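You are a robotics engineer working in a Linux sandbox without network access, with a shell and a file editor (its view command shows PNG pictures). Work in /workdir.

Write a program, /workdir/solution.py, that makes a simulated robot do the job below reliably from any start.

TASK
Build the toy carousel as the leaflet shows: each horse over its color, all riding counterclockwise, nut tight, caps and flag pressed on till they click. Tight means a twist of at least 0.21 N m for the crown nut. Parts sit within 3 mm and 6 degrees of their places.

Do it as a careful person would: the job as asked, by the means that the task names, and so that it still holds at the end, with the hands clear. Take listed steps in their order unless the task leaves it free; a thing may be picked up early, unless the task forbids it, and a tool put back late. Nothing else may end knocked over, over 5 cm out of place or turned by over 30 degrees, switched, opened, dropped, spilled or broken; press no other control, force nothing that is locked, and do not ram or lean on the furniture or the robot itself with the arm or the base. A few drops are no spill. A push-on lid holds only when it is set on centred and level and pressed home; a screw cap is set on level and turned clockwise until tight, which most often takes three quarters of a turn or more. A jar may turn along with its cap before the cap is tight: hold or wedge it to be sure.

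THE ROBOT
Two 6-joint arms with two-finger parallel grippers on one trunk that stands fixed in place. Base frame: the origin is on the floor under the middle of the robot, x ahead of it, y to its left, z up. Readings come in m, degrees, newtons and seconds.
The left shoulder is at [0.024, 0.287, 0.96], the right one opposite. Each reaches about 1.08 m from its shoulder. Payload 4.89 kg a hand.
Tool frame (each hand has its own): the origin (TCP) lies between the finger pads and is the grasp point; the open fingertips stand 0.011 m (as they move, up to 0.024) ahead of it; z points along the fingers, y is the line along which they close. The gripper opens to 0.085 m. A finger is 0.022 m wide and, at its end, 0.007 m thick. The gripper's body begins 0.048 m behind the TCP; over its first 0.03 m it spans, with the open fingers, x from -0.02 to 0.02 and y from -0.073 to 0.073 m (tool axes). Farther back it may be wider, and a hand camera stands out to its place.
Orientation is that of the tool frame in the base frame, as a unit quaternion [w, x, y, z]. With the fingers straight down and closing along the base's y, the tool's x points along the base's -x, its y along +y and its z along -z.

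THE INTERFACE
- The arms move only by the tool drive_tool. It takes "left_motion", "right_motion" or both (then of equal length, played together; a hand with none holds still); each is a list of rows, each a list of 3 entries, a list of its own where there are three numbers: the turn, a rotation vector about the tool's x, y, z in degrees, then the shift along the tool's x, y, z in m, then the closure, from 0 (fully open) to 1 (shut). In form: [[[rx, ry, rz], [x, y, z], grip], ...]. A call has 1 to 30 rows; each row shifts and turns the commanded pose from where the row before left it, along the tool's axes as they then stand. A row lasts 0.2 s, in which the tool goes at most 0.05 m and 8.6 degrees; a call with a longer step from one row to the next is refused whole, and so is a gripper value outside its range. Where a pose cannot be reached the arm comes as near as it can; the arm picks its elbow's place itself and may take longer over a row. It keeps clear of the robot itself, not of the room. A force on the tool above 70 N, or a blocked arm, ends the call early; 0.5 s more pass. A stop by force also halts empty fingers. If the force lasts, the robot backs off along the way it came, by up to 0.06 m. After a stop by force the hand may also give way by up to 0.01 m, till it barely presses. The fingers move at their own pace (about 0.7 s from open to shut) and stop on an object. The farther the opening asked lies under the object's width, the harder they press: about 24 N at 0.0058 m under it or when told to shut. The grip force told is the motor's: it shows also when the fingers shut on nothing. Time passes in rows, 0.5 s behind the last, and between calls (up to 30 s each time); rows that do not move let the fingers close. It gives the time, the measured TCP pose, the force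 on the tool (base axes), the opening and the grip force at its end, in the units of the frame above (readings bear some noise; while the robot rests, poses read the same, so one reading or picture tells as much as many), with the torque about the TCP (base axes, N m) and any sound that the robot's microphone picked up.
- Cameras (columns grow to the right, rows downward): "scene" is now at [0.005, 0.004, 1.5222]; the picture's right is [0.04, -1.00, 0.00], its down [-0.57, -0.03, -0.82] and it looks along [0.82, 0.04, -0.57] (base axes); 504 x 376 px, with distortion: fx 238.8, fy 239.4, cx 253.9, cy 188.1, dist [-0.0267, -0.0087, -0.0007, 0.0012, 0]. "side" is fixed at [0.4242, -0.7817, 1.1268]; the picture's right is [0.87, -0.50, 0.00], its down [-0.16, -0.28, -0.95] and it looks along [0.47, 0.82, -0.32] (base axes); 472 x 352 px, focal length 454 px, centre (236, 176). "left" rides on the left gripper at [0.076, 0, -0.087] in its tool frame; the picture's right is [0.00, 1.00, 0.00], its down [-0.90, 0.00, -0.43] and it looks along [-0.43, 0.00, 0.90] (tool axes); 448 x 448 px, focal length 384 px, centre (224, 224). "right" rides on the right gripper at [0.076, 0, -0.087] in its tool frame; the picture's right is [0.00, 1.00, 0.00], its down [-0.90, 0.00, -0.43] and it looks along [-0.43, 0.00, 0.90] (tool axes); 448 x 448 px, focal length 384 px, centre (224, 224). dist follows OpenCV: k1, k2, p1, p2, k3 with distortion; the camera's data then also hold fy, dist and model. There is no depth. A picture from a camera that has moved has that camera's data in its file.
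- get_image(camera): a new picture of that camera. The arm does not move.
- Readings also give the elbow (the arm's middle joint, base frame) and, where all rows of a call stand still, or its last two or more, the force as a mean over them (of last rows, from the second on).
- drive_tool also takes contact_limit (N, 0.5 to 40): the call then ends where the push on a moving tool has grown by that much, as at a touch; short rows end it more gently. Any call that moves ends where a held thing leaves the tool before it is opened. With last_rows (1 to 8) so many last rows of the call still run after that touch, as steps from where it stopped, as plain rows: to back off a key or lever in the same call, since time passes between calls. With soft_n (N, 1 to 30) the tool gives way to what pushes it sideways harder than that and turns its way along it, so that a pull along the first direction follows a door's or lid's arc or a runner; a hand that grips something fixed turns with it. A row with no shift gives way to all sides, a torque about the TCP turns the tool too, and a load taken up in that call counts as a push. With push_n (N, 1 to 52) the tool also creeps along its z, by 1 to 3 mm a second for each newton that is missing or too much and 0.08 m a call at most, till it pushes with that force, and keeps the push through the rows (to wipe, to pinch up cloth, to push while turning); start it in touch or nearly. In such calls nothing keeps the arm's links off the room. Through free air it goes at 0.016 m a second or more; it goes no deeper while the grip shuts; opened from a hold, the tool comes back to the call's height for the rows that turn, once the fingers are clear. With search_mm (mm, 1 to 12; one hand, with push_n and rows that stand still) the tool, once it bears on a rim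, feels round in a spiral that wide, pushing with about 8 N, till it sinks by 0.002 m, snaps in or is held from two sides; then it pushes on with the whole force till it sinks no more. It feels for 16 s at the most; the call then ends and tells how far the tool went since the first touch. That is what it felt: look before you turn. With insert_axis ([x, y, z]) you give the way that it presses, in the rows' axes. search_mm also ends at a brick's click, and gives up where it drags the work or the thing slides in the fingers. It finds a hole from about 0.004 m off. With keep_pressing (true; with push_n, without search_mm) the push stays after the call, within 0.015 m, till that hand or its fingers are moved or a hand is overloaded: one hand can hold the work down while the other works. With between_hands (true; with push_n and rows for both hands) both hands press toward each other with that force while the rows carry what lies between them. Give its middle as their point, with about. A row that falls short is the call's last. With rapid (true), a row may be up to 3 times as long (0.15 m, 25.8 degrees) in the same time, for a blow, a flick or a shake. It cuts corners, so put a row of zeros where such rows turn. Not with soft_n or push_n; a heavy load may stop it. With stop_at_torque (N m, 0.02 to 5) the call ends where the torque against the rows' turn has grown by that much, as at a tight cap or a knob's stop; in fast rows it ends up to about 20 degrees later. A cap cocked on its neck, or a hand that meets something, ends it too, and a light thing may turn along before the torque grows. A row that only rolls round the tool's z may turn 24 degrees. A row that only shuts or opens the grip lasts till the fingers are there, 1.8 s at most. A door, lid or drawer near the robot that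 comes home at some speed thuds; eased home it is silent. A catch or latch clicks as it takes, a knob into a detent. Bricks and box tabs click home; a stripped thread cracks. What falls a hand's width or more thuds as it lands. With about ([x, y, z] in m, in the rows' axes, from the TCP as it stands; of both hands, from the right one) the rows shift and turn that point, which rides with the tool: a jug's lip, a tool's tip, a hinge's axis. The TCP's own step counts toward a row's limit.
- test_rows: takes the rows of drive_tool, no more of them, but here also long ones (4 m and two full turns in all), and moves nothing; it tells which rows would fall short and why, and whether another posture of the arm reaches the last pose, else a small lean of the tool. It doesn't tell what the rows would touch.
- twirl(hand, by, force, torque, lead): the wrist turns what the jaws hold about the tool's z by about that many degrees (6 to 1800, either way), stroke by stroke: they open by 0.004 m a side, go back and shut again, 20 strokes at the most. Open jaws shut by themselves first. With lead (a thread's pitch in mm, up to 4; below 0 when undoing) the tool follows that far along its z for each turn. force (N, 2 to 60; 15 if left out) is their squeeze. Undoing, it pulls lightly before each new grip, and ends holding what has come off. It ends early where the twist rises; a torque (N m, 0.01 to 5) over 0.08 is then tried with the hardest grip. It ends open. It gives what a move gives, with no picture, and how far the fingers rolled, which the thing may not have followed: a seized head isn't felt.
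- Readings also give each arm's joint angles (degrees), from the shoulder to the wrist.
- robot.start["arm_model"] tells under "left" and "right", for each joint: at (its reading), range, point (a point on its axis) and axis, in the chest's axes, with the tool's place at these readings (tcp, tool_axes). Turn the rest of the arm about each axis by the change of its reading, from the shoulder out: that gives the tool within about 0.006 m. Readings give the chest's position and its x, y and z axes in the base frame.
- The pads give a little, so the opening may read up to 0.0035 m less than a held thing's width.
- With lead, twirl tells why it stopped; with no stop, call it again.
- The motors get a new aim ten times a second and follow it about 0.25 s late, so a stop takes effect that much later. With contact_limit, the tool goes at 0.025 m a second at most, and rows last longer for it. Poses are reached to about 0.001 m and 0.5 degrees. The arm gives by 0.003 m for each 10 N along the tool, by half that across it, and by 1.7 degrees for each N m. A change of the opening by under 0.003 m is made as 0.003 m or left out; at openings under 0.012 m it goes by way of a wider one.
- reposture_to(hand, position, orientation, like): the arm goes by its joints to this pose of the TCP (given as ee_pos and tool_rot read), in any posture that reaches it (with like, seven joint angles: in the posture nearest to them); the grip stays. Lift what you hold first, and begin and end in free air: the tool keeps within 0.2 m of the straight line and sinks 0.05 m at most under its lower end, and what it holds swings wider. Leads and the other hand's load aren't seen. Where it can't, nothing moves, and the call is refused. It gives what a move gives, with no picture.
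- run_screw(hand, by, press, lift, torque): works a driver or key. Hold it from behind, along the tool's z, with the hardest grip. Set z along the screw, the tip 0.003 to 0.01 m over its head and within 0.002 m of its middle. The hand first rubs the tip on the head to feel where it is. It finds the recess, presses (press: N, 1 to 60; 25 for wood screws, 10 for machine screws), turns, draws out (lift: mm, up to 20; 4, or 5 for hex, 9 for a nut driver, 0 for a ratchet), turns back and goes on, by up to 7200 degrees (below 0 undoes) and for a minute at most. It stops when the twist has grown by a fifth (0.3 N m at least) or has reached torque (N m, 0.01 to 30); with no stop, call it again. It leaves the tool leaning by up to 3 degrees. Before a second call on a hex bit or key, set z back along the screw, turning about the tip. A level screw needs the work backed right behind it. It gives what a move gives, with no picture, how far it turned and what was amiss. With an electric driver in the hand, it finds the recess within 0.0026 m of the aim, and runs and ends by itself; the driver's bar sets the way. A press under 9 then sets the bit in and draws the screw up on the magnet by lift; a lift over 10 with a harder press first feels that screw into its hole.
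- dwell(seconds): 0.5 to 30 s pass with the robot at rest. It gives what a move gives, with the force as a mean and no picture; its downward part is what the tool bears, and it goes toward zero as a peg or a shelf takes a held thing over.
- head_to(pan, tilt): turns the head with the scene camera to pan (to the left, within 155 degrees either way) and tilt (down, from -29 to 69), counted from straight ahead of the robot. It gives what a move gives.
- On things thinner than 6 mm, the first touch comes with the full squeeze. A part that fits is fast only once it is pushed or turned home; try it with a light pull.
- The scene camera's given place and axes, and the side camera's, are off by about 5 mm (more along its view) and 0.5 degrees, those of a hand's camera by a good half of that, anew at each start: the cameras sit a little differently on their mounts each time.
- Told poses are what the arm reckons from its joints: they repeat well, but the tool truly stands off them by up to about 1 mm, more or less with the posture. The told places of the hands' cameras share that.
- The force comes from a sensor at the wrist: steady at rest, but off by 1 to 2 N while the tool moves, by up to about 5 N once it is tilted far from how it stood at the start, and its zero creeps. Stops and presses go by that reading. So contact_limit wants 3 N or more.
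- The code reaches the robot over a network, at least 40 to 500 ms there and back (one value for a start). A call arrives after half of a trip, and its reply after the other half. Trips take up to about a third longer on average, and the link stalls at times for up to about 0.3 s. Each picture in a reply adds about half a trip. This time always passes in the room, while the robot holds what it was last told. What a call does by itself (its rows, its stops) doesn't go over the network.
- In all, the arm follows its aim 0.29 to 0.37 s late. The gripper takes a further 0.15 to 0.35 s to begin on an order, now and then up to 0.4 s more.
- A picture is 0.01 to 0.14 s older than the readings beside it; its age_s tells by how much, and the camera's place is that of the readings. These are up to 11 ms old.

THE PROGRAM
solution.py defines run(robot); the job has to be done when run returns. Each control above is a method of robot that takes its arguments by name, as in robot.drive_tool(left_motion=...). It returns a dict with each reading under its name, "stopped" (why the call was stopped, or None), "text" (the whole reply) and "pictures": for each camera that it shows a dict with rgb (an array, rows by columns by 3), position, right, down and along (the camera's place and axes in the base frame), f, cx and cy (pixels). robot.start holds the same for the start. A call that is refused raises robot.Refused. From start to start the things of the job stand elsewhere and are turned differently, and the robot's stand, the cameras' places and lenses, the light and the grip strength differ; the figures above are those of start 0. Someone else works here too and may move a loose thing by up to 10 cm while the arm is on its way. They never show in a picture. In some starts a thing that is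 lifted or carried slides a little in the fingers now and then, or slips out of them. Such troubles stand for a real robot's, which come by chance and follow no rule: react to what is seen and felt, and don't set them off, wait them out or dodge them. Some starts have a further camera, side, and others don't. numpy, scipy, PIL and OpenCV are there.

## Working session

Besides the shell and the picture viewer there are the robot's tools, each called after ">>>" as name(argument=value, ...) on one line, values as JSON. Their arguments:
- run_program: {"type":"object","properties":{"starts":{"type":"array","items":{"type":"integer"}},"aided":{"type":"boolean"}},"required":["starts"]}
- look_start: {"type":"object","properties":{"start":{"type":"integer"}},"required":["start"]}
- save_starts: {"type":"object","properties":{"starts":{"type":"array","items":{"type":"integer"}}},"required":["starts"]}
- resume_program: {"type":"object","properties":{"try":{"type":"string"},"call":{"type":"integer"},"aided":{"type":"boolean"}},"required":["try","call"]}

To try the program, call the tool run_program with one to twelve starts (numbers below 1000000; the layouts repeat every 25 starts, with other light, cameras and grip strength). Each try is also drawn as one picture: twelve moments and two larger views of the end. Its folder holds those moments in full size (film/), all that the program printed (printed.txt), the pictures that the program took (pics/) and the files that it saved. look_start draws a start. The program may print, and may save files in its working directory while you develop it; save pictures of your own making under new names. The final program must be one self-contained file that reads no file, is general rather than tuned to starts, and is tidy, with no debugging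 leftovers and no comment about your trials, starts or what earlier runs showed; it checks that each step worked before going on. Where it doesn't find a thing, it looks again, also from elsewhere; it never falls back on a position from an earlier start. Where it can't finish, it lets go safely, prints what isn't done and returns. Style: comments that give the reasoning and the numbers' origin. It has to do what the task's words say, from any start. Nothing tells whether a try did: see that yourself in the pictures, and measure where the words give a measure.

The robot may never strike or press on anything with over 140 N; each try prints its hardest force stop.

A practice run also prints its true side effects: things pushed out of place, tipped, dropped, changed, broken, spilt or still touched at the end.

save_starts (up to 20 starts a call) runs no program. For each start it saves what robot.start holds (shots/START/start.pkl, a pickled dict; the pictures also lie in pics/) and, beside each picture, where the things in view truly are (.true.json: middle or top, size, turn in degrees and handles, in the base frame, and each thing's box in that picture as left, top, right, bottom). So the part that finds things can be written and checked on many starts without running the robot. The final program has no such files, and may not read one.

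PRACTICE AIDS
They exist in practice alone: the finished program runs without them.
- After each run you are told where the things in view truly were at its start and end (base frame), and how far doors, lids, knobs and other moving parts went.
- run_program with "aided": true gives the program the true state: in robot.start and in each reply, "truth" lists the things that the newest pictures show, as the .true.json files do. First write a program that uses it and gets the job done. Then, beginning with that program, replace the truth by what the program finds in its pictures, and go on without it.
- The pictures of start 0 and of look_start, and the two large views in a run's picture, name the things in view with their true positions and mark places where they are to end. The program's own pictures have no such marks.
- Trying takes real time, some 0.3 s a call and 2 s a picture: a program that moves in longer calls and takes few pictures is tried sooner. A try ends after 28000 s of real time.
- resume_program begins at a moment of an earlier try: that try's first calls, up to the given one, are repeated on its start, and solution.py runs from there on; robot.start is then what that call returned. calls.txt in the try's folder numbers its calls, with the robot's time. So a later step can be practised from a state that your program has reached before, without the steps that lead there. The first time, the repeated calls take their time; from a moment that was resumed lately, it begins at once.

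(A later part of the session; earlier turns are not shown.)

View /workdir/tmp/a.png

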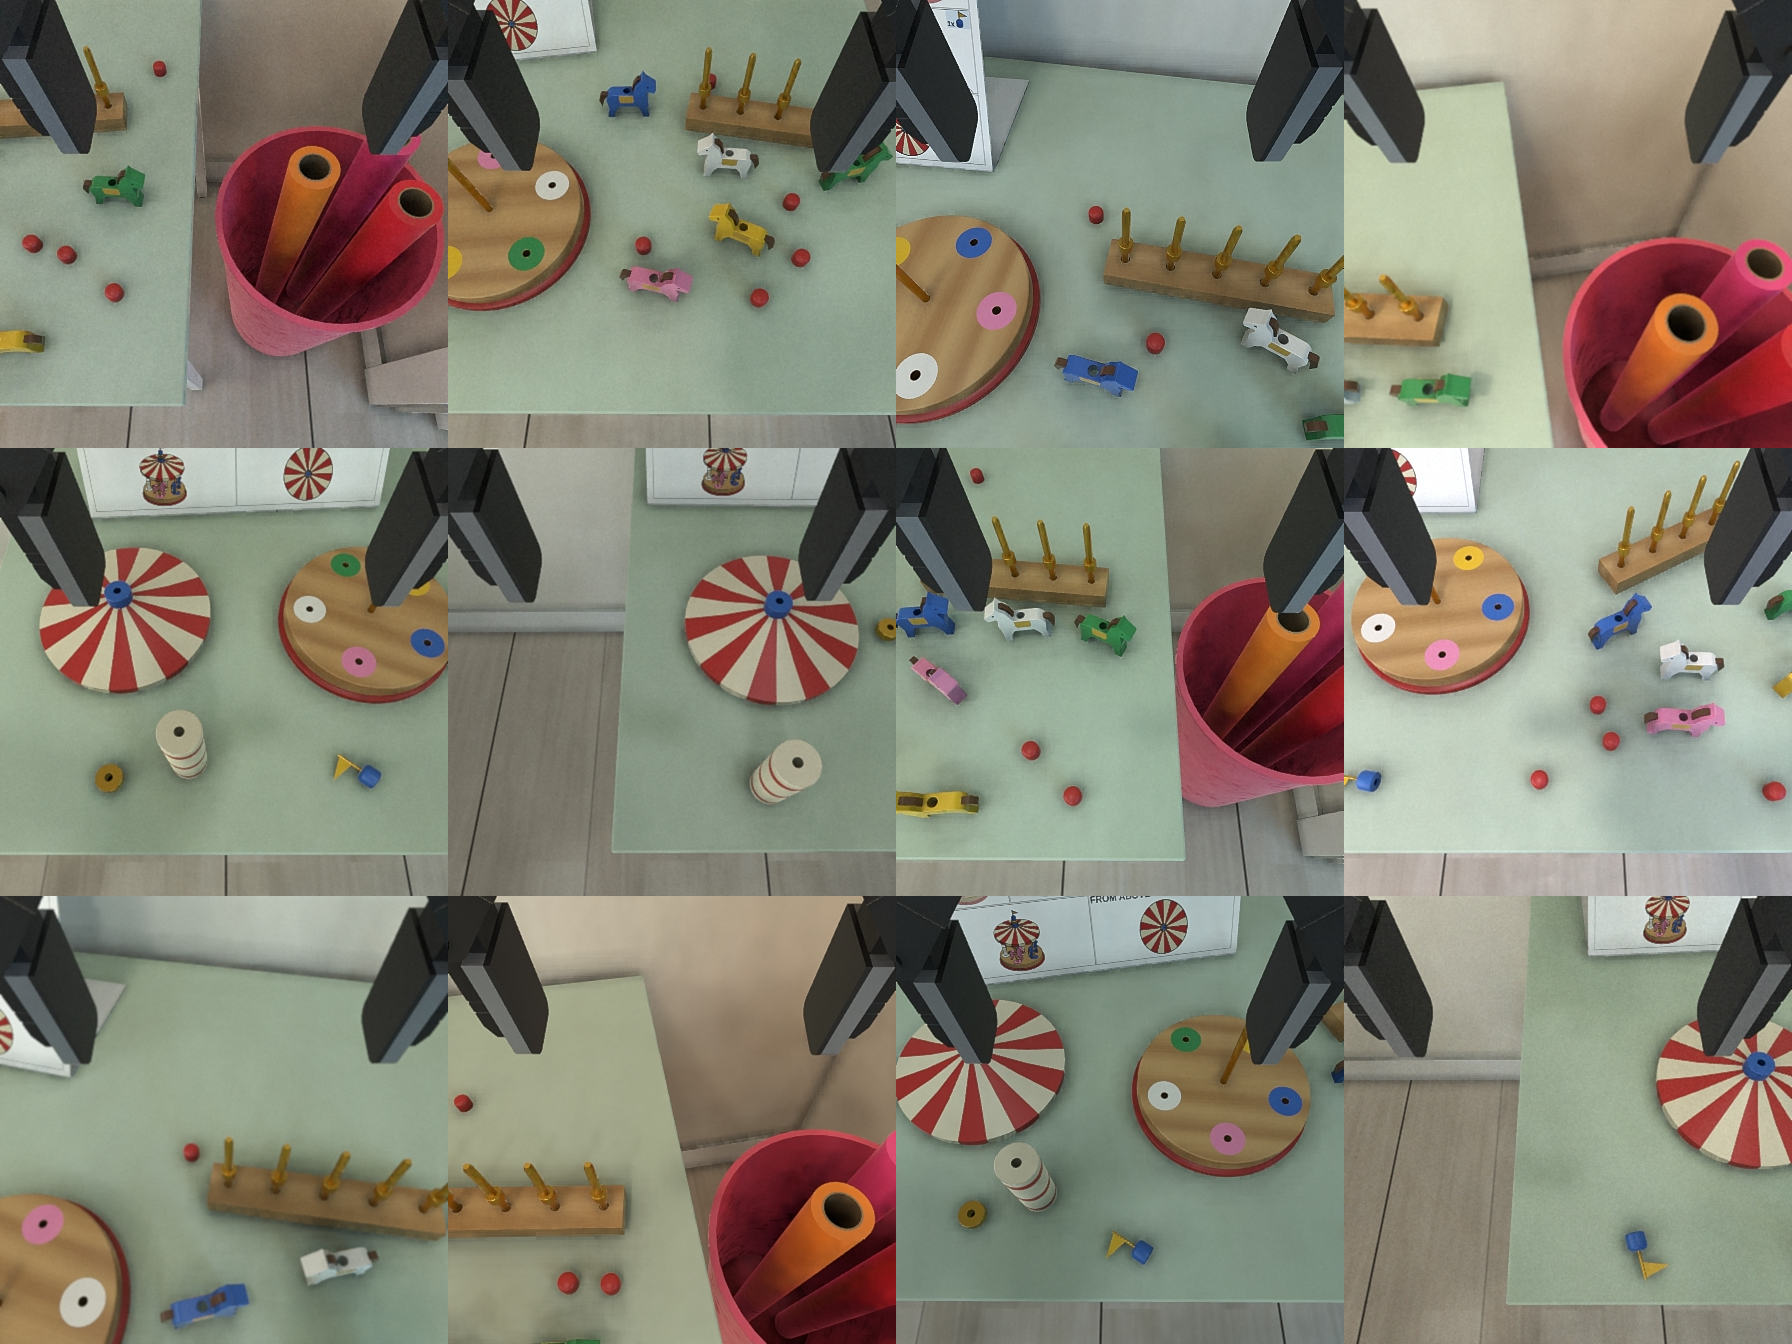

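```bash
cd /workdir; cat build.sh; cat src/a_geom.py src/b_shapes.py
```

```text
#!/bin/sh
# usage: build.sh files... -> solution.py
cd /workdir; cat "$@" > solution.py; python -m pyflakes solution.py 2>/dev/null; python -c "import ast;ast.parse(open('solution.py').read())"; wc -l solution.py
import cv2
import numpy as np
from scipy.ndimage import gaussian_filter1d
from scipy.spatial.transform import Rotation

MM = 1e-3
UP = np.array([0.0, 0.0, 1.0])


# ---------------------------------------------------------------------------------------
# Poses are 4 x 4 matrices (or stacks of them), lengths metres, angles degrees.
# ---------------------------------------------------------------------------------------

def pose(turn=(0, 0, 0), place=(0, 0, 0)):
    """A pose from a rotation vector (or a stack of them) and a position."""
    turn, place = np.broadcast_arrays(np.asarray(turn, float), np.asarray(place, float))
    T = np.zeros(turn.shape[:-1] + (4, 4))
    R = Rotation.from_rotvec(np.radians(turn).reshape(-1, 3)).as_matrix()
    T[..., :3, :3] = R.reshape(turn.shape + (3,))
    T[..., :3, 3] = place
    T[..., 3, 3] = 1
    return T


def shift(x=0.0, y=0.0, z=0.0):
    return pose(place=(x, y, z))


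def spin(angle):
    return pose(np.multiply.outer(angle, UP))


def pitch(angle):
    return pose(np.multiply.outer(angle, (0, 1, 0)))


def moved(T, by):
    """The pose T, shifted in the base frame."""
    T = T.copy()
    T[..., :3, 3] += by
    return T


def inv(T):
    return np.linalg.inv(T)


def put(T, points):
    """Points (n x 3) of a body, where the pose (or each of the poses) T puts them."""
    return points @ np.swapaxes(T[..., :3, :3], -1, -2) + T[..., None, :3, 3]


def turn_of(T):
    return Rotation.from_matrix(T[..., :3, :3]).as_rotvec(degrees=True)


def norm(v):
    return np.linalg.norm(v, axis=-1)


def unit(v):
    return v / np.maximum(norm(v)[..., None], 1e-12)


def wrap(angle):
    return (angle + 180) % 360 - 180


def bearing(v):
    return np.degrees(np.arctan2(v[..., 1], v[..., 0]))


def lean(T):
    """The angle between a body's z axis and the vertical."""
    return np.degrees(np.arccos(np.clip(T[..., 2, 2], -1, 1)))


def stood_up(T):
    """The nearest pose to T whose z axis is vertical."""
    axis = unit(np.cross(T[:3, 2], UP)) if T[2, 2] > -0.9999 else T[:3, 0]
    return pose(axis * lean(T), T[:3, 3]) @ moved(T, -T[:3, 3])


def chain(a, b, radius, count):
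    """Balls (x, y, z, radius) in a row from a to b."""
    return np.c_[np.linspace(a, b, count), np.full(count, radius)]


# The tool with its fingers straight down, closing along the base's y.
DOWN = pitch(180)


def tool_at(place, heading=0.0, tilt=0.0):
    """The tool at a place; its fingers swing by tilt from straight down toward heading."""
    return moved(spin(heading) @ pitch(-np.asarray(tilt)) @ DOWN, place)


class Trouble(Exception):
    """A step did not work; the caller looks again and tries anew."""


# ---------------------------------------------------------------------------------------
# The kit. All figures here are millimetres, measured on the parts with the hand cameras.
# A part's frame has its origin under the middle of its bore and z up along the bore.
# ---------------------------------------------------------------------------------------

class Turned:
    """A solid of revolution. Each (r, z, colour) starts a stretch of its outline, which
    runs outward along the bottom, up the side and inward along the top."""

    def __init__(self, outline, at=(0, 0, 0)):
        self.rz = np.array([p[:2] for p in outline], float) * MM
        self.colours = [p[2] for p in outline[:-1]]
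        self.at = np.array(at, float) * MM

    def hits(self, eye, rays):
        """For each ray from eye: how far it goes to each stretch (inf where it misses)."""
        eye = eye - self.at
        (r0, z0), (dr, dz) = self.rz[:-1].T, np.diff(self.rz, axis=0).T
        flat, climb = rays[:, :2], rays[:, 2:]
        a, b, c = (flat ** 2).sum(1)[:, None], (flat @ eye[:2])[:, None], eye[:2] @ eye[:2]
        # On a cone's face, dz * radius equals u + v * distance: a quadratic.
        u, v = r0 * dz + dr * (eye[2] - z0), dr * climb
        root = dz ** 2 * (b * b - a * c) + a * u * u - 2 * b * u * v + c * v * v
        far = np.full(root.shape, np.inf)
        with np.errstate(all='ignore'):
            for sign in (1, -1):
                t = (u * v - dz ** 2 * b + sign * dz * np.sqrt(root)) / (dz ** 2 * a - v * v)
                r, z = np.sqrt(a * t * t + 2 * b * t + c) - r0, eye[2] + t * climb - z0
                along = (r * dr + z * dz) / (dr ** 2 + dz ** 2)
                on = (t > 0) & (along >= 0) & (along <= 1) & (abs(r * dz - z * dr) < 1e-9)
                far = np.where(on & (t < far), t, far)
        return far

    def edges(self, eye, spacing):
        """Points on the lines that may show as edges from eye, with their directions."""
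        eye = eye - self.at
        step = np.diff(self.rz, axis=0)
        out = unit(step[:, ::-1] * (1, -1))
        reach, toward = norm(eye[:2]), np.arctan2(eye[1], eye[0])
        points, directions = [], []
        for i, (r, z) in enumerate(self.rz):
            if r == 0:
                continue
            count = int(np.clip(2 * np.pi * r / spacing, 12, 120))
            a = np.arange(count) * 2 * np.pi / count
            sides = [k for k in (i - 1, i) if 0 <= k < len(step)]
            faces = [out[k, 0] * (reach * np.cos(a - toward) - r) + out[k, 1] * (eye[2] - z) > 0
                     for k in sides]
            plain = len(sides) == 2 and self.colours[i - 1] == self.colours[i]
            a = a[faces[0] ^ faces[1] if plain else faces[0] | faces[-1]]
            points.append(np.c_[r * np.cos(a), r * np.sin(a), z + 0 * a])
            directions.append(np.c_[-np.sin(a), np.cos(a), 0 * a])
        for (r, z), (dr, dz), (nr, nz) in zip(self.rz, step, out):
            cosine = (r * nr - nz * (eye[2] - z)) / (nr * reach) if nr > 0.01 else 2
            if abs(cosine) < 1:
                count = int(np.hypot(dr, dz) / spacing) + 1
                s = (np.arange(count)[:, None] + 0.5) / count
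                for a in (toward + np.arccos(cosine), toward - np.arccos(cosine)):
                    way = np.array([dr * np.cos(a), dr * np.sin(a), dz])
                    points.append((r * np.cos(a), r * np.sin(a), z) + s * way)
                    directions.append(unit(way) + 0 * s)
        return np.vstack(points) + self.at, np.vstack(directions)

    def corners(self):
        a = np.radians(np.arange(0, 360, 22.5))
        return np.vstack([np.c_[r * np.cos(a), r * np.sin(a), z + 0 * a]
                          for r, z in self.rz if r > 0]) + self.at


class Plate:
    """An outline in x and z, drawn out between two values of y."""

    def __init__(self, outline, y, colour):
        self.xz = np.array(outline, float) * MM
        self.y = np.array(y, float) * MM
        self.colours = [colour]

    def hits(self, eye, rays):
        start, step = self.xz - eye[::2], np.roll(self.xz, -1, 0) - self.xz
        x, y, z = rays.T[:, :, None]
        with np.errstate(all='ignore'):
            # Seen along y, a ray crosses the outline at t. Between the two faces it is
            # inside after an odd number of crossings (counted from its far end).
            across = x * step[:, 1] - z * step[:, 0]
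            t = (start[:, 0] * step[:, 1] - start[:, 1] * step[:, 0]) / across
            along = (start[:, 0] * z - start[:, 1] * x) / across
            first, last = np.sort((self.y - eye[1]) / y, axis=1).T[:, :, None]
            first = np.maximum(first, 0)
            crossed = (along >= 0) & (along < 1) & (t > first)
            far = np.where(crossed, t, np.inf).min(1, keepdims=True)
            far = np.where(crossed.sum(1, keepdims=True) % 2, first, far)
        return np.where(far < last, far, np.inf)

    def edges(self, eye, spacing):
        front, back = self.corners().reshape(2, -1, 3)
        starts = np.vstack([front, back, front])
        steps = np.vstack([np.roll(front, -1, 0), np.roll(back, -1, 0), back]) - starts
        counts = (norm(steps) / spacing).astype(int) + 1
        line = np.repeat(np.arange(len(steps)), counts)
        s = np.concatenate([(np.arange(n) + 0.5) / n for n in counts])
        return starts[line] + s[:, None] * steps[line], unit(steps)[line]

    def corners(self):
        return np.vstack([np.insert(self.xz, 1, y, axis=1) for y in self.y])


def box(x, y, z, colour):
    return Plate([(x[0], z[0]), (x[1], z[0]), (x[1], z[1]), (x[0], z[1])], y, colour)


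class Shape:
    """Solids for the cameras, and balls that cover them for keeping clear."""

    def __init__(self, solids, balls=None, is_round=False):
        self.solids, self.is_round = solids, is_round
        self.balls = None if balls is None else np.vstack(balls) * MM
        self.corners = np.vstack([s.corners() for s in solids])
        self.middle = (self.corners.min(0) + self.corners.max(0)) / 2
        self.radius = norm(self.corners - self.middle).max() * 1.03
        self.height = self.corners[:, 2].max()
        self.colours = [c for s in solids for c in s.colours]


def ring_of_balls(r, z, radius, count):
    a = np.arange(count) * 2 * np.pi / count
    return np.c_[r * np.cos(a), r * np.sin(a), z + 0 * a, radius + 0 * a]


# The discs in their order round the deck, counterclockwise from the deck's -y.
COLOURS = ('pink', 'blue', 'yellow', 'green', 'white')
SEATS = {c: spin(72 * k - 90) @ shift(72 * MM) for k, c in enumerate(COLOURS)}
RACK_HOLES = [shift(48 * MM * k, 0, 5 * MM) for k in range(-2, 3)]
DECK_TOP, HOLE_DEPTH, ROD_TOP, RACK_TOP = 30 * MM, 20 * MM, 206 * MM, 22 * MM

DECK = Shape(
    [Turned([(104, 0, 'red'), (106, 2, 'red'), (106, 8, 'red'), (104, 10, 'red'),
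             (100, 10, 'wood'), (100, 28, 'wood'), (98, 30, 'wood'), (3.9, 30, 'gold'),
             (3.9, 190, 'gold'), (3, 190, 'gold'), (3, 204, 'gold'), (2, 206, 'gold'),
             (0, 206, None)])]
    + [Turned([(19, 0, c), (4.2, 0, 'dark'), (0, 0, None)], SEATS[c][:3, 3] / MM + 30.1 * UP)
       for c in COLOURS],
    [ring_of_balls(90, 16, 16, 24)], is_round=True)
RACK = Shape(
    [box((-115, 115), (-22.5, 22.5), (0, 22), 'wood')]
    + [Turned([(4.75, 0, 'dark'), (0, 0, None)], (48 * k, 0, 22.1)) for k in range(-2, 3)],
    [chain((-104, y, 10), (104, y, 10), 12, 15) for y in (-11, 11)])
COLUMN = Shape(
    [Turned([(0, 0, 'dark'), (4.75, 0, 'cream'), (19, 0, 'cream'), (19, 7, 'red'),
             (19, 17, 'cream'), (19, 47.5, 'red'), (19, 57.5, 'cream'), (19, 88, 'red'),
             (19, 98, 'cream'), (19, 105, 'cream'), (4.75, 105, 'dark'), (0, 105, None)])],
    [chain((0, 0, 12), (0, 0, 93), 19, 7)], is_round=True)
POLE = Shape(
    [Turned([(0, 0, 'gold'), (3.9, 0, 'gold'), (3.9, 40.5, 'gold'), (7.5, 40.5, 'gold'),
             (7.5, 53, 'gold'), (3.9, 53, 'gold'), (3.9, 104.5, 'gold'), (2.4, 108, 'gold'),
             (0, 108, None)])],
    [chain((0, 0, 3), (0, 0, 105), 4, 18), chain((0, 0, 44), (0, 0, 49), 7.5, 2)],
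    is_round=True)
CAP = Shape(
    [Turned([(0, 0, 'dark'), (4.3, 0, 'red'), (8.75, 0, 'red'), (8.75, 11.5, 'red'),
             (8.1, 14, 'red'), (6.2, 15.8, 'red'), (3.75, 16.5, 'red'), (0, 16.5, None)])],
    [chain((0, 0, 6), (0, 0, 8), 8.75, 2)], is_round=True)
CANOPY = Shape(
    [Turned([(104, 0, 'stripes'), (104, 12, 'stripes'), (60, 25, 'stripes'),
             (15, 42.5, 'blue'), (15, 56, 'blue'), (4.5, 56, 'dark'), (0, 56, None)])],
    [ring_of_balls(96, 7, 8, 40), ring_of_balls(60, 14, 12, 16), [(0, 0, 42, 15)]],
    is_round=True)
NUT = Shape(
    [Turned([(0, 0, 'dark'), (4.3, 0, 'gold'), (10, 0, 'gold'), (10, 1.7, 'gold'),
             (14, 1.7, 'gold'), (14, 12, 'gold'), (4.3, 12, 'dark'), (0, 12, None)])],
    [ring_of_balls(8, 6, 6, 8)], is_round=True)
FLAG = Shape(
    [Turned([(0, 0, 'dark'), (3.6, 0, 'blue'), (10.5, 0, 'blue'), (10.5, 13, 'blue'),
             (9.3, 15.8, 'blue'), (6.5, 17, 'blue'), (1.5, 17, 'gold'), (1.5, 44, 'gold'),
             (0, 44, None)]),
     Plate([(1, 28), (25, 35), (1, 42)], (-0.4, 0.4), 'gold')],
    [[(0, 0, 8, 10.5)], chain((0, 0, 20), (0, 0, 42), 2, 7), chain((4, 0, 31), (23, 0, 35), 2, 5),
     chain((4, 0, 39), (18, 0, 36), 2, 4)])


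def horse_shape(colour):
    """The horse looks along its x axis."""
    body = [(-27.7, 0), (-19.2, 0), (-16.5, 12), (-10.5, 20), (11.8, 20), (17, 12), (19, 0),
            (27.5, 0), (25.6, 14.5), (27.7, 32), (25.2, 43), (26.5, 45), (35.2, 42.3),
            (37.5, 45), (38.1, 48.5), (25.8, 59.6), (22.6, 65), (19.7, 60), (13.7, 54),
            (8.9, 40), (-18, 40), (-20.5, 39), (-25.3, 33.7), (-26, 30.4), (-24.1, 15)]
    tail = [(-24.1, 36), (-30.5, 36.8), (-32.7, 35.7), (-35.9, 26.7), (-33.3, 15), (-28.9, 29.3)]
    mane = [(9, 41), (7.3, 43.6), (10.2, 54), (16, 61), (20, 61), (13.7, 54)]
    return Shape(
        [Plate(body, (-8, 8), colour), Plate(tail, (-3.5, 3.5), 'brown'),
         Plate(mane, (-4, 4), 'brown'), Turned([(4.7, 0, 'dark'), (0, 0, None)], (0, 0, 40.1))],
        [chain((-28, 0, 30), (20, 0, 32), 8, 7), chain((16, 0, 48), (22, 0, 57), 8, 2),
         [(31, 0, 49, 8)], chain((-22, 0, 6), (-19, 0, 19), 8, 2),
         chain((22, 0, 6), (19, 0, 19), 8, 2)])


class Part:
    """One thing on the table, with what is known of it."""

    def __init__(self, kind, shape, colour, name=None):
        self.kind, self.shape, self.colour, self.name = kind, shape, colour, name or kind
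        self.pose = None    # None while it is not known where the part is
        self.seat = None    # where on the carousel it sits, once it does

    def middle(self):
        return put(self.pose, self.shape.middle[None])[0]

    def posts(self):
        """Upright cylinders (x, y, top, radius), standing on the table, that cover it."""
        if self.shape.is_round and lean(self.pose) < 8:
            rz = self.shape.solids[0].rz
            rz = np.vstack([np.linspace(a, b, 2 + int(min(abs(b - a)) / (2 * MM)))
                            for a, b in zip(rz, rz[1:])])
            rz = np.unique(rz, axis=0)
            rz = rz[(rz[:, None] <= rz).all(2).sum(1) == 1]
            return np.c_[put(self.pose, rz[:, 1:] * UP), rz[:, 0]]
        balls = self.shape.balls
        return np.c_[put(self.pose, balls[:, :3]) + balls[:, 3:] * UP, balls[:, 3]]


def clearance(centres, radii, posts):
    """The least gap between a set of balls (... x n x 3) and the posts. As the posts reach
    down to the table, what is clear in one pose is also clear anywhere straight above it."""
    gap = np.full(centres.shape[:-1], 0.1)
    for x, y, top, radius in posts:
        above = centres[..., 2] - top
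        near = above < radii + 0.03
        aside = np.hypot(centres[..., 0][near] - x, centres[..., 1][near] - y) - radius
        above = above[near]
        away = np.where(above > 0, np.hypot(np.maximum(aside, 0), above), aside)
        gap[near] = np.minimum(gap[near], away)
    return (gap - radii).min(-1)
```

```bash
cd /workdir; cat src/c_arm.py src/d_sight.py
```

```text
# ---------------------------------------------------------------------------------------
# The arms.
# ---------------------------------------------------------------------------------------

WIDE_OPEN = 85 * MM
ROW_SHIFT, ROW_TURN = 0.045, 8.0    # a little under what one row of drive_tool may do
CAMERA_PLACE = np.array([76, 0, -87]) * MM


def fingertip(opening):
    """How far the tips stand ahead of the TCP: the pads swing on links 57.2 mm long, and
    the tips go from 11 mm (open) to 24 mm (shut)."""
    return np.sqrt((57.2 * MM) ** 2 - (opening / 2 - 4.7 * MM) ** 2) - 33 * MM + max(
        0.0, opening - 34 * MM) * 0.02 - 0.2 * MM


def hand_balls(opening):
    """Balls that cover fingers, links, body and camera (tool frame; measured in pictures
    that one hand took of the other). The pads are 22 x 37.5 x 7.5 mm."""
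    h, t = opening / 2 / MM, fingertip(opening) / MM
    heel, knuckle = (h + 20, t - 49), (52 + min(h, 20) * 0.35, -62 - h * 0.6)
    finger = np.vstack(
        [chain((x, h + 3.75, t - 3.75), (x, h + 3.75, t - 34), 3.75, 5) for x in (-7.5, 0, 7.5)]
        + [chain((0, h + 7, t - 13), (0, h + 7, t - 33), 7, 3)]
        + [chain((x, h + 12, t - 40), (x, *heel), 7.5, 2) for x in (-6, 6)]
        + [chain((x, *heel), (x, *knuckle), 8, 4)[1:] for x in (-6, 6)]
        + [chain((x, h + 8, t - 44), (x, 12.7, -77), 6.5, 5) for x in (-13, 13)]
        + [[(0, 10, -66, 18), (0, 24, -82, 21)]])
    body = [chain((0, 0, -110), (0, 0, -260), 40, 6),
            [(-38, 0, -102, 23), (81, 0, -100, 21), (55, 0, -114, 16)]]
    return np.vstack([finger, finger * (1, -1, 1, 1), *body]) * MM


def finger_shape(opening):
    """What the fingers hide from their own camera, a little oversize except at the pads."""
    h, t = opening / 2 / MM, fingertip(opening) / MM
    solids = []
    for s in (-1, 1):
        solids.append(box((-11, 11), sorted((s * h, s * (h + 9))), (t - 39, t + 0.5), 'finger'))
        for x, inner, outer, front, back in (
                (9, h + 5, h + 16, t - 5, t - 36), (14, h + 4, h + 30, t - 33, t - 60),
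                (21, h + 0.5, h + 16, t - 36, t - 60), (21, min(h, 6), 76, -48, -70)):
            solids.append(box((-x, x), sorted((s * inner, s * outer)), (back, front), 'finger'))
    return Shape(solids)


class Arm:
    """One arm: its kinematics, and its motions as lists of tool poses."""

    def __init__(self, robot, name):
        self.robot, self.name, self.reading = robot, name, robot.start
        self.side = 1 if name == 'right' else -1
        model = robot.start['arm_model'][name]
        joint, axis = np.array(model['point']), np.array(model['axis'])
        self.base = joint[0] + robot.start['chest position']
        self.limits = np.delete(model['range'], 2, axis=0)
        link = np.diff(np.vstack([joint, model['tcp']]), axis=0)
        self.upper, self.fore = norm(np.cross(link[2:4], axis[1]))
        self.offset = abs((joint[5] - joint[0]) @ axis[1])
        self.wrist = abs(link[5] @ axis[5])
        self.hand = norm(np.cross(link[5] + link[6], axis[5]))
        self.aim = self.measured()    # rows count from the commanded pose, so it is kept here
        self.opening = min(self.read('gripper_width'), WIDE_OPEN)
        self.load = None              # the part in the fingers,
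        self.grasp = None             # and its pose in the tool frame

    def read(self, what):
        return np.array(self.reading[f'{self.name}_{what}'])

    def measured(self):
        turn = Rotation.from_quat(np.roll(self.read('tool_rot'), -1))
        return pose(turn.as_rotvec(degrees=True), self.read('ee_pos'))

    def joints(self, T):
        """The six joint angles for tool poses, elbow up; the elbow's is nan out of reach."""
        x, z = T[..., :3, 0], T[..., :3, 2]
        wrist = T[..., :3, 3] - self.hand * z - self.base
        with np.errstate(invalid='ignore'):
            swing = (np.arctan2(wrist[..., 1], wrist[..., 0])
                     - self.side * np.arcsin(self.offset / norm(wrist[..., :2])))
            ahead = np.stack([np.cos(swing), np.sin(swing), 0 * swing], -1)
            across = np.cross(UP, ahead)
            link = unit(np.cross(z, across))
            end = wrist - self.wrist * link
            u, v = (end * ahead).sum(-1), end[..., 2]
            elbow = np.arccos((u * u + v * v - self.upper ** 2 - self.fore ** 2)
                              / (2 * self.upper * self.fore))
        shoulder = np.arctan2(u, v) - np.arctan2(self.fore * np.sin(elbow),
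                                                 self.upper + self.fore * np.cos(elbow))
        nod = shoulder + elbow + np.arctan2(link[..., 2], (link * ahead).sum(-1))
        sway = np.pi / 2 - self.side * np.arcsin(np.clip((z * across).sum(-1), -1, 1))
        roll = np.arctan2((np.cross(x, link) * z).sum(-1), -(link * x).sum(-1))
        return np.degrees(np.stack(
            [self.side * swing, shoulder, elbow, nod, sway, self.side * roll], -1))

    def posture(self, joints):
        """The tool poses for joint angles, and the middles of balls along the outer arm."""
        swing, shoulder, elbow, nod, sway, roll = np.moveaxis(np.radians(joints), -1, 0)[..., None]
        ahead = np.cos(swing) * (1, 0, 0) + np.sin(swing) * (0, self.side, 0)
        across = np.cross(UP, ahead)
        fore = np.sin(shoulder + elbow) * ahead + np.cos(shoulder + elbow) * UP
        end = self.base + self.upper * (np.sin(shoulder) * ahead + np.cos(shoulder) * UP)
        end = end + self.fore * fore
        link = np.cos(nod - shoulder - elbow) * ahead + np.sin(nod - shoulder - elbow) * UP
        z = np.sin(sway) * np.cross(across, link) + self.side * np.cos(sway) * across
        x = -np.cos(roll) * link - self.side * np.sin(roll) * np.cross(z, link)
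        knee = end + self.side * self.offset * across
        wrist = knee + self.wrist * link
        T = pose(place=wrist + self.hand * z)
        T[..., :3, :3] = np.stack([x, np.cross(z, x), z], -1)
        return T, np.stack([end - 0.16 * fore, end - 0.08 * fore, end, (end + knee) / 2, knee,
                            (knee + wrist) / 2, wrist], -2)

    def reaches(self, joints):
        """Within the ranges, the elbow not straight, the wrist away from its singular pose."""
        inside = (joints > self.limits[:, 0] + 4) & (joints < self.limits[:, 1] - 4)
        return inside.all(-1) & (joints[..., 2] > 9) & (abs(joints[..., 4] - 90) < 65)

    def play(self, poses=(), rest=2, **options):
        """Drive through the poses, then rest: the arm follows about 0.35 s late. Gives the
        reason of a stop, or None."""
        closure = float(np.clip(1 - self.opening / WIDE_OPEN, 0, 1))
        poses = [self.aim, *poses]
        poses += [poses[-1]] * rest
        steps = inv(poses[:-1]) @ np.array(poses[1:])
        rows = [[turn.tolist(), step[:3, 3].tolist(), closure]
                for turn, step in zip(turn_of(steps), steps)]
        calls = -(-len(rows) // 30)
        for chunk in np.array_split(np.arange(len(rows)), calls):
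            self.reading = self.robot.drive_tool(
                **{self.name + '_motion': [rows[i] for i in chunk]}, **options)
            stop = self.reading['stopped']
            if stop or 'out of reach' in self.reading['text']:
                self.aim = self.measured()
                return stop or 'out of reach'
            self.aim = poses[chunk[-1] + 1]
        return None

    def line(self, goal, step=ROW_SHIFT, start=None):
        """Poses on the straight way to goal."""
        start = self.aim if start is None else start
        turn, way = turn_of(inv(start) @ goal), goal[:3, 3] - start[:3, 3]
        count = int(max(norm(way) / step, norm(turn) / ROW_TURN)) + 1
        s = np.arange(1, count + 1)[:, None] / count
        return list(moved(start @ pose(s * turn), s * way))

    def sweep(self, first, last):
        """Joint angles on the straight way between two postures, a row apart. Going by the
        joints keeps the way within reach and never winds the wrist past its stops."""
        T = self.posture(np.linspace(first, last, 21))[0]
        steps = inv(T[:-1]) @ T[1:]
        pace = max(norm(steps[:, :3, 3]).max() / ROW_SHIFT, norm(turn_of(steps)).max() / ROW_TURN)
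        return np.linspace(first, last, int(20 * pace) + 2)[1:]

    def set_opening(self, opening):
        """A row that only moves the fingers lasts till they are there."""
        self.opening = opening
        self.play(rest=1)

    def heard(self, *sounds):
        lines = [s for s in self.reading['text'].split('\n') if 'heard' in s]
        return any(sound in s for s in lines for sound in sounds)


# ---------------------------------------------------------------------------------------
# Seeing: the hand cameras' pictures are compared with the parts' shapes.
# ---------------------------------------------------------------------------------------

def nudged(T, step, pivot):
    """T turned by step[:3] (degrees) about the pivot, and shifted by step[3:] (mm)."""
    return pose(step[:3], pivot + step[3:] * MM) @ moved(T, -pivot)


class View:
    """A picture from a hand's camera."""

    def __init__(self, picture, eye, opening):
        self.eye, self.rgb = eye, np.asarray(picture['rgb'], np.float32)
        self.focal = picture['f']
        self.centre = np.array([picture['cx'], picture['cy']]) - 0.5   # to pixel middles
        self.size = np.array(self.rgb.shape[1::-1])
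        self.told = pose(place=picture['position'])
        u, _, v = np.linalg.svd([picture['right'], picture['down'], picture['along']])
        self.told[:3, :3] = (u @ v).T
        self.fingers, self.maps = finger_shape(opening), {}

    @property
    def camera(self):
        return self.told @ self.eye.error

    @property
    def tool(self):
        return self.told @ inv(self.eye.mount)

    def project(self, points, camera=None):
        camera = self.camera if camera is None else camera
        seen = (points - camera[:3, 3]) @ camera[:3, :3]
        return seen[..., :2] / np.maximum(seen[..., 2:], 1e-3) * self.focal + self.centre

    def rays(self, pixels):
        flat = (pixels - self.centre) / self.focal
        return unit(np.concatenate([flat, np.ones_like(flat[..., :1])], -1)) @ self.camera[:3, :3].T

    def on_level(self, pixels, height):
        """Where the pixels' rays come down to that height."""
        rays, start = self.rays(pixels), self.camera[:3, 3]
        return start + rays * (height - start[2]) / np.minimum(rays[..., 2:], -1e-3)

    def inside(self, pixels, margin=0):
        return ((pixels >= margin) & (pixels <= self.size - 1 - margin)).all(-1)

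    def trace(self, pixels, bodies):
        """What the pixels should show of the bodies, given as (shape, pose), with the fingers
        as the last one: the body's number (-1 for none), its colour and its distance."""
        rays, start = self.rays(pixels), self.camera[:3, 3]
        owner, colour = np.full(len(rays), -1), np.full(len(rays), '', 'U8')
        distance = np.full(len(rays), np.inf)
        for number, (shape, T) in enumerate([*bodies, (self.fingers, self.tool)]):
            eye, local = (start - T[:3, 3]) @ T[:3, :3], rays @ T[:3, :3]
            near = np.flatnonzero(norm(np.cross(shape.middle - eye, local)) < shape.radius)
            if len(near):
                far = np.hstack([solid.hits(eye, local[near]) for solid in shape.solids])
                nearer = far.min(1) < distance[near]
                near, far = near[nearer], far[nearer]
                owner[near], distance[near] = number, far.min(1)
                colour[near] = np.array(shape.colours)[far.argmin(1)]
        return owner, colour, distance


class Eye:
    """A hand's camera: where it is told to sit on the tool, how far it truly is off that,
    and in which colour it shows the table."""

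    def __init__(self, arm):
        self.arm, self.error, self.table_colour = arm, shift(), None
        self.mount = None
```

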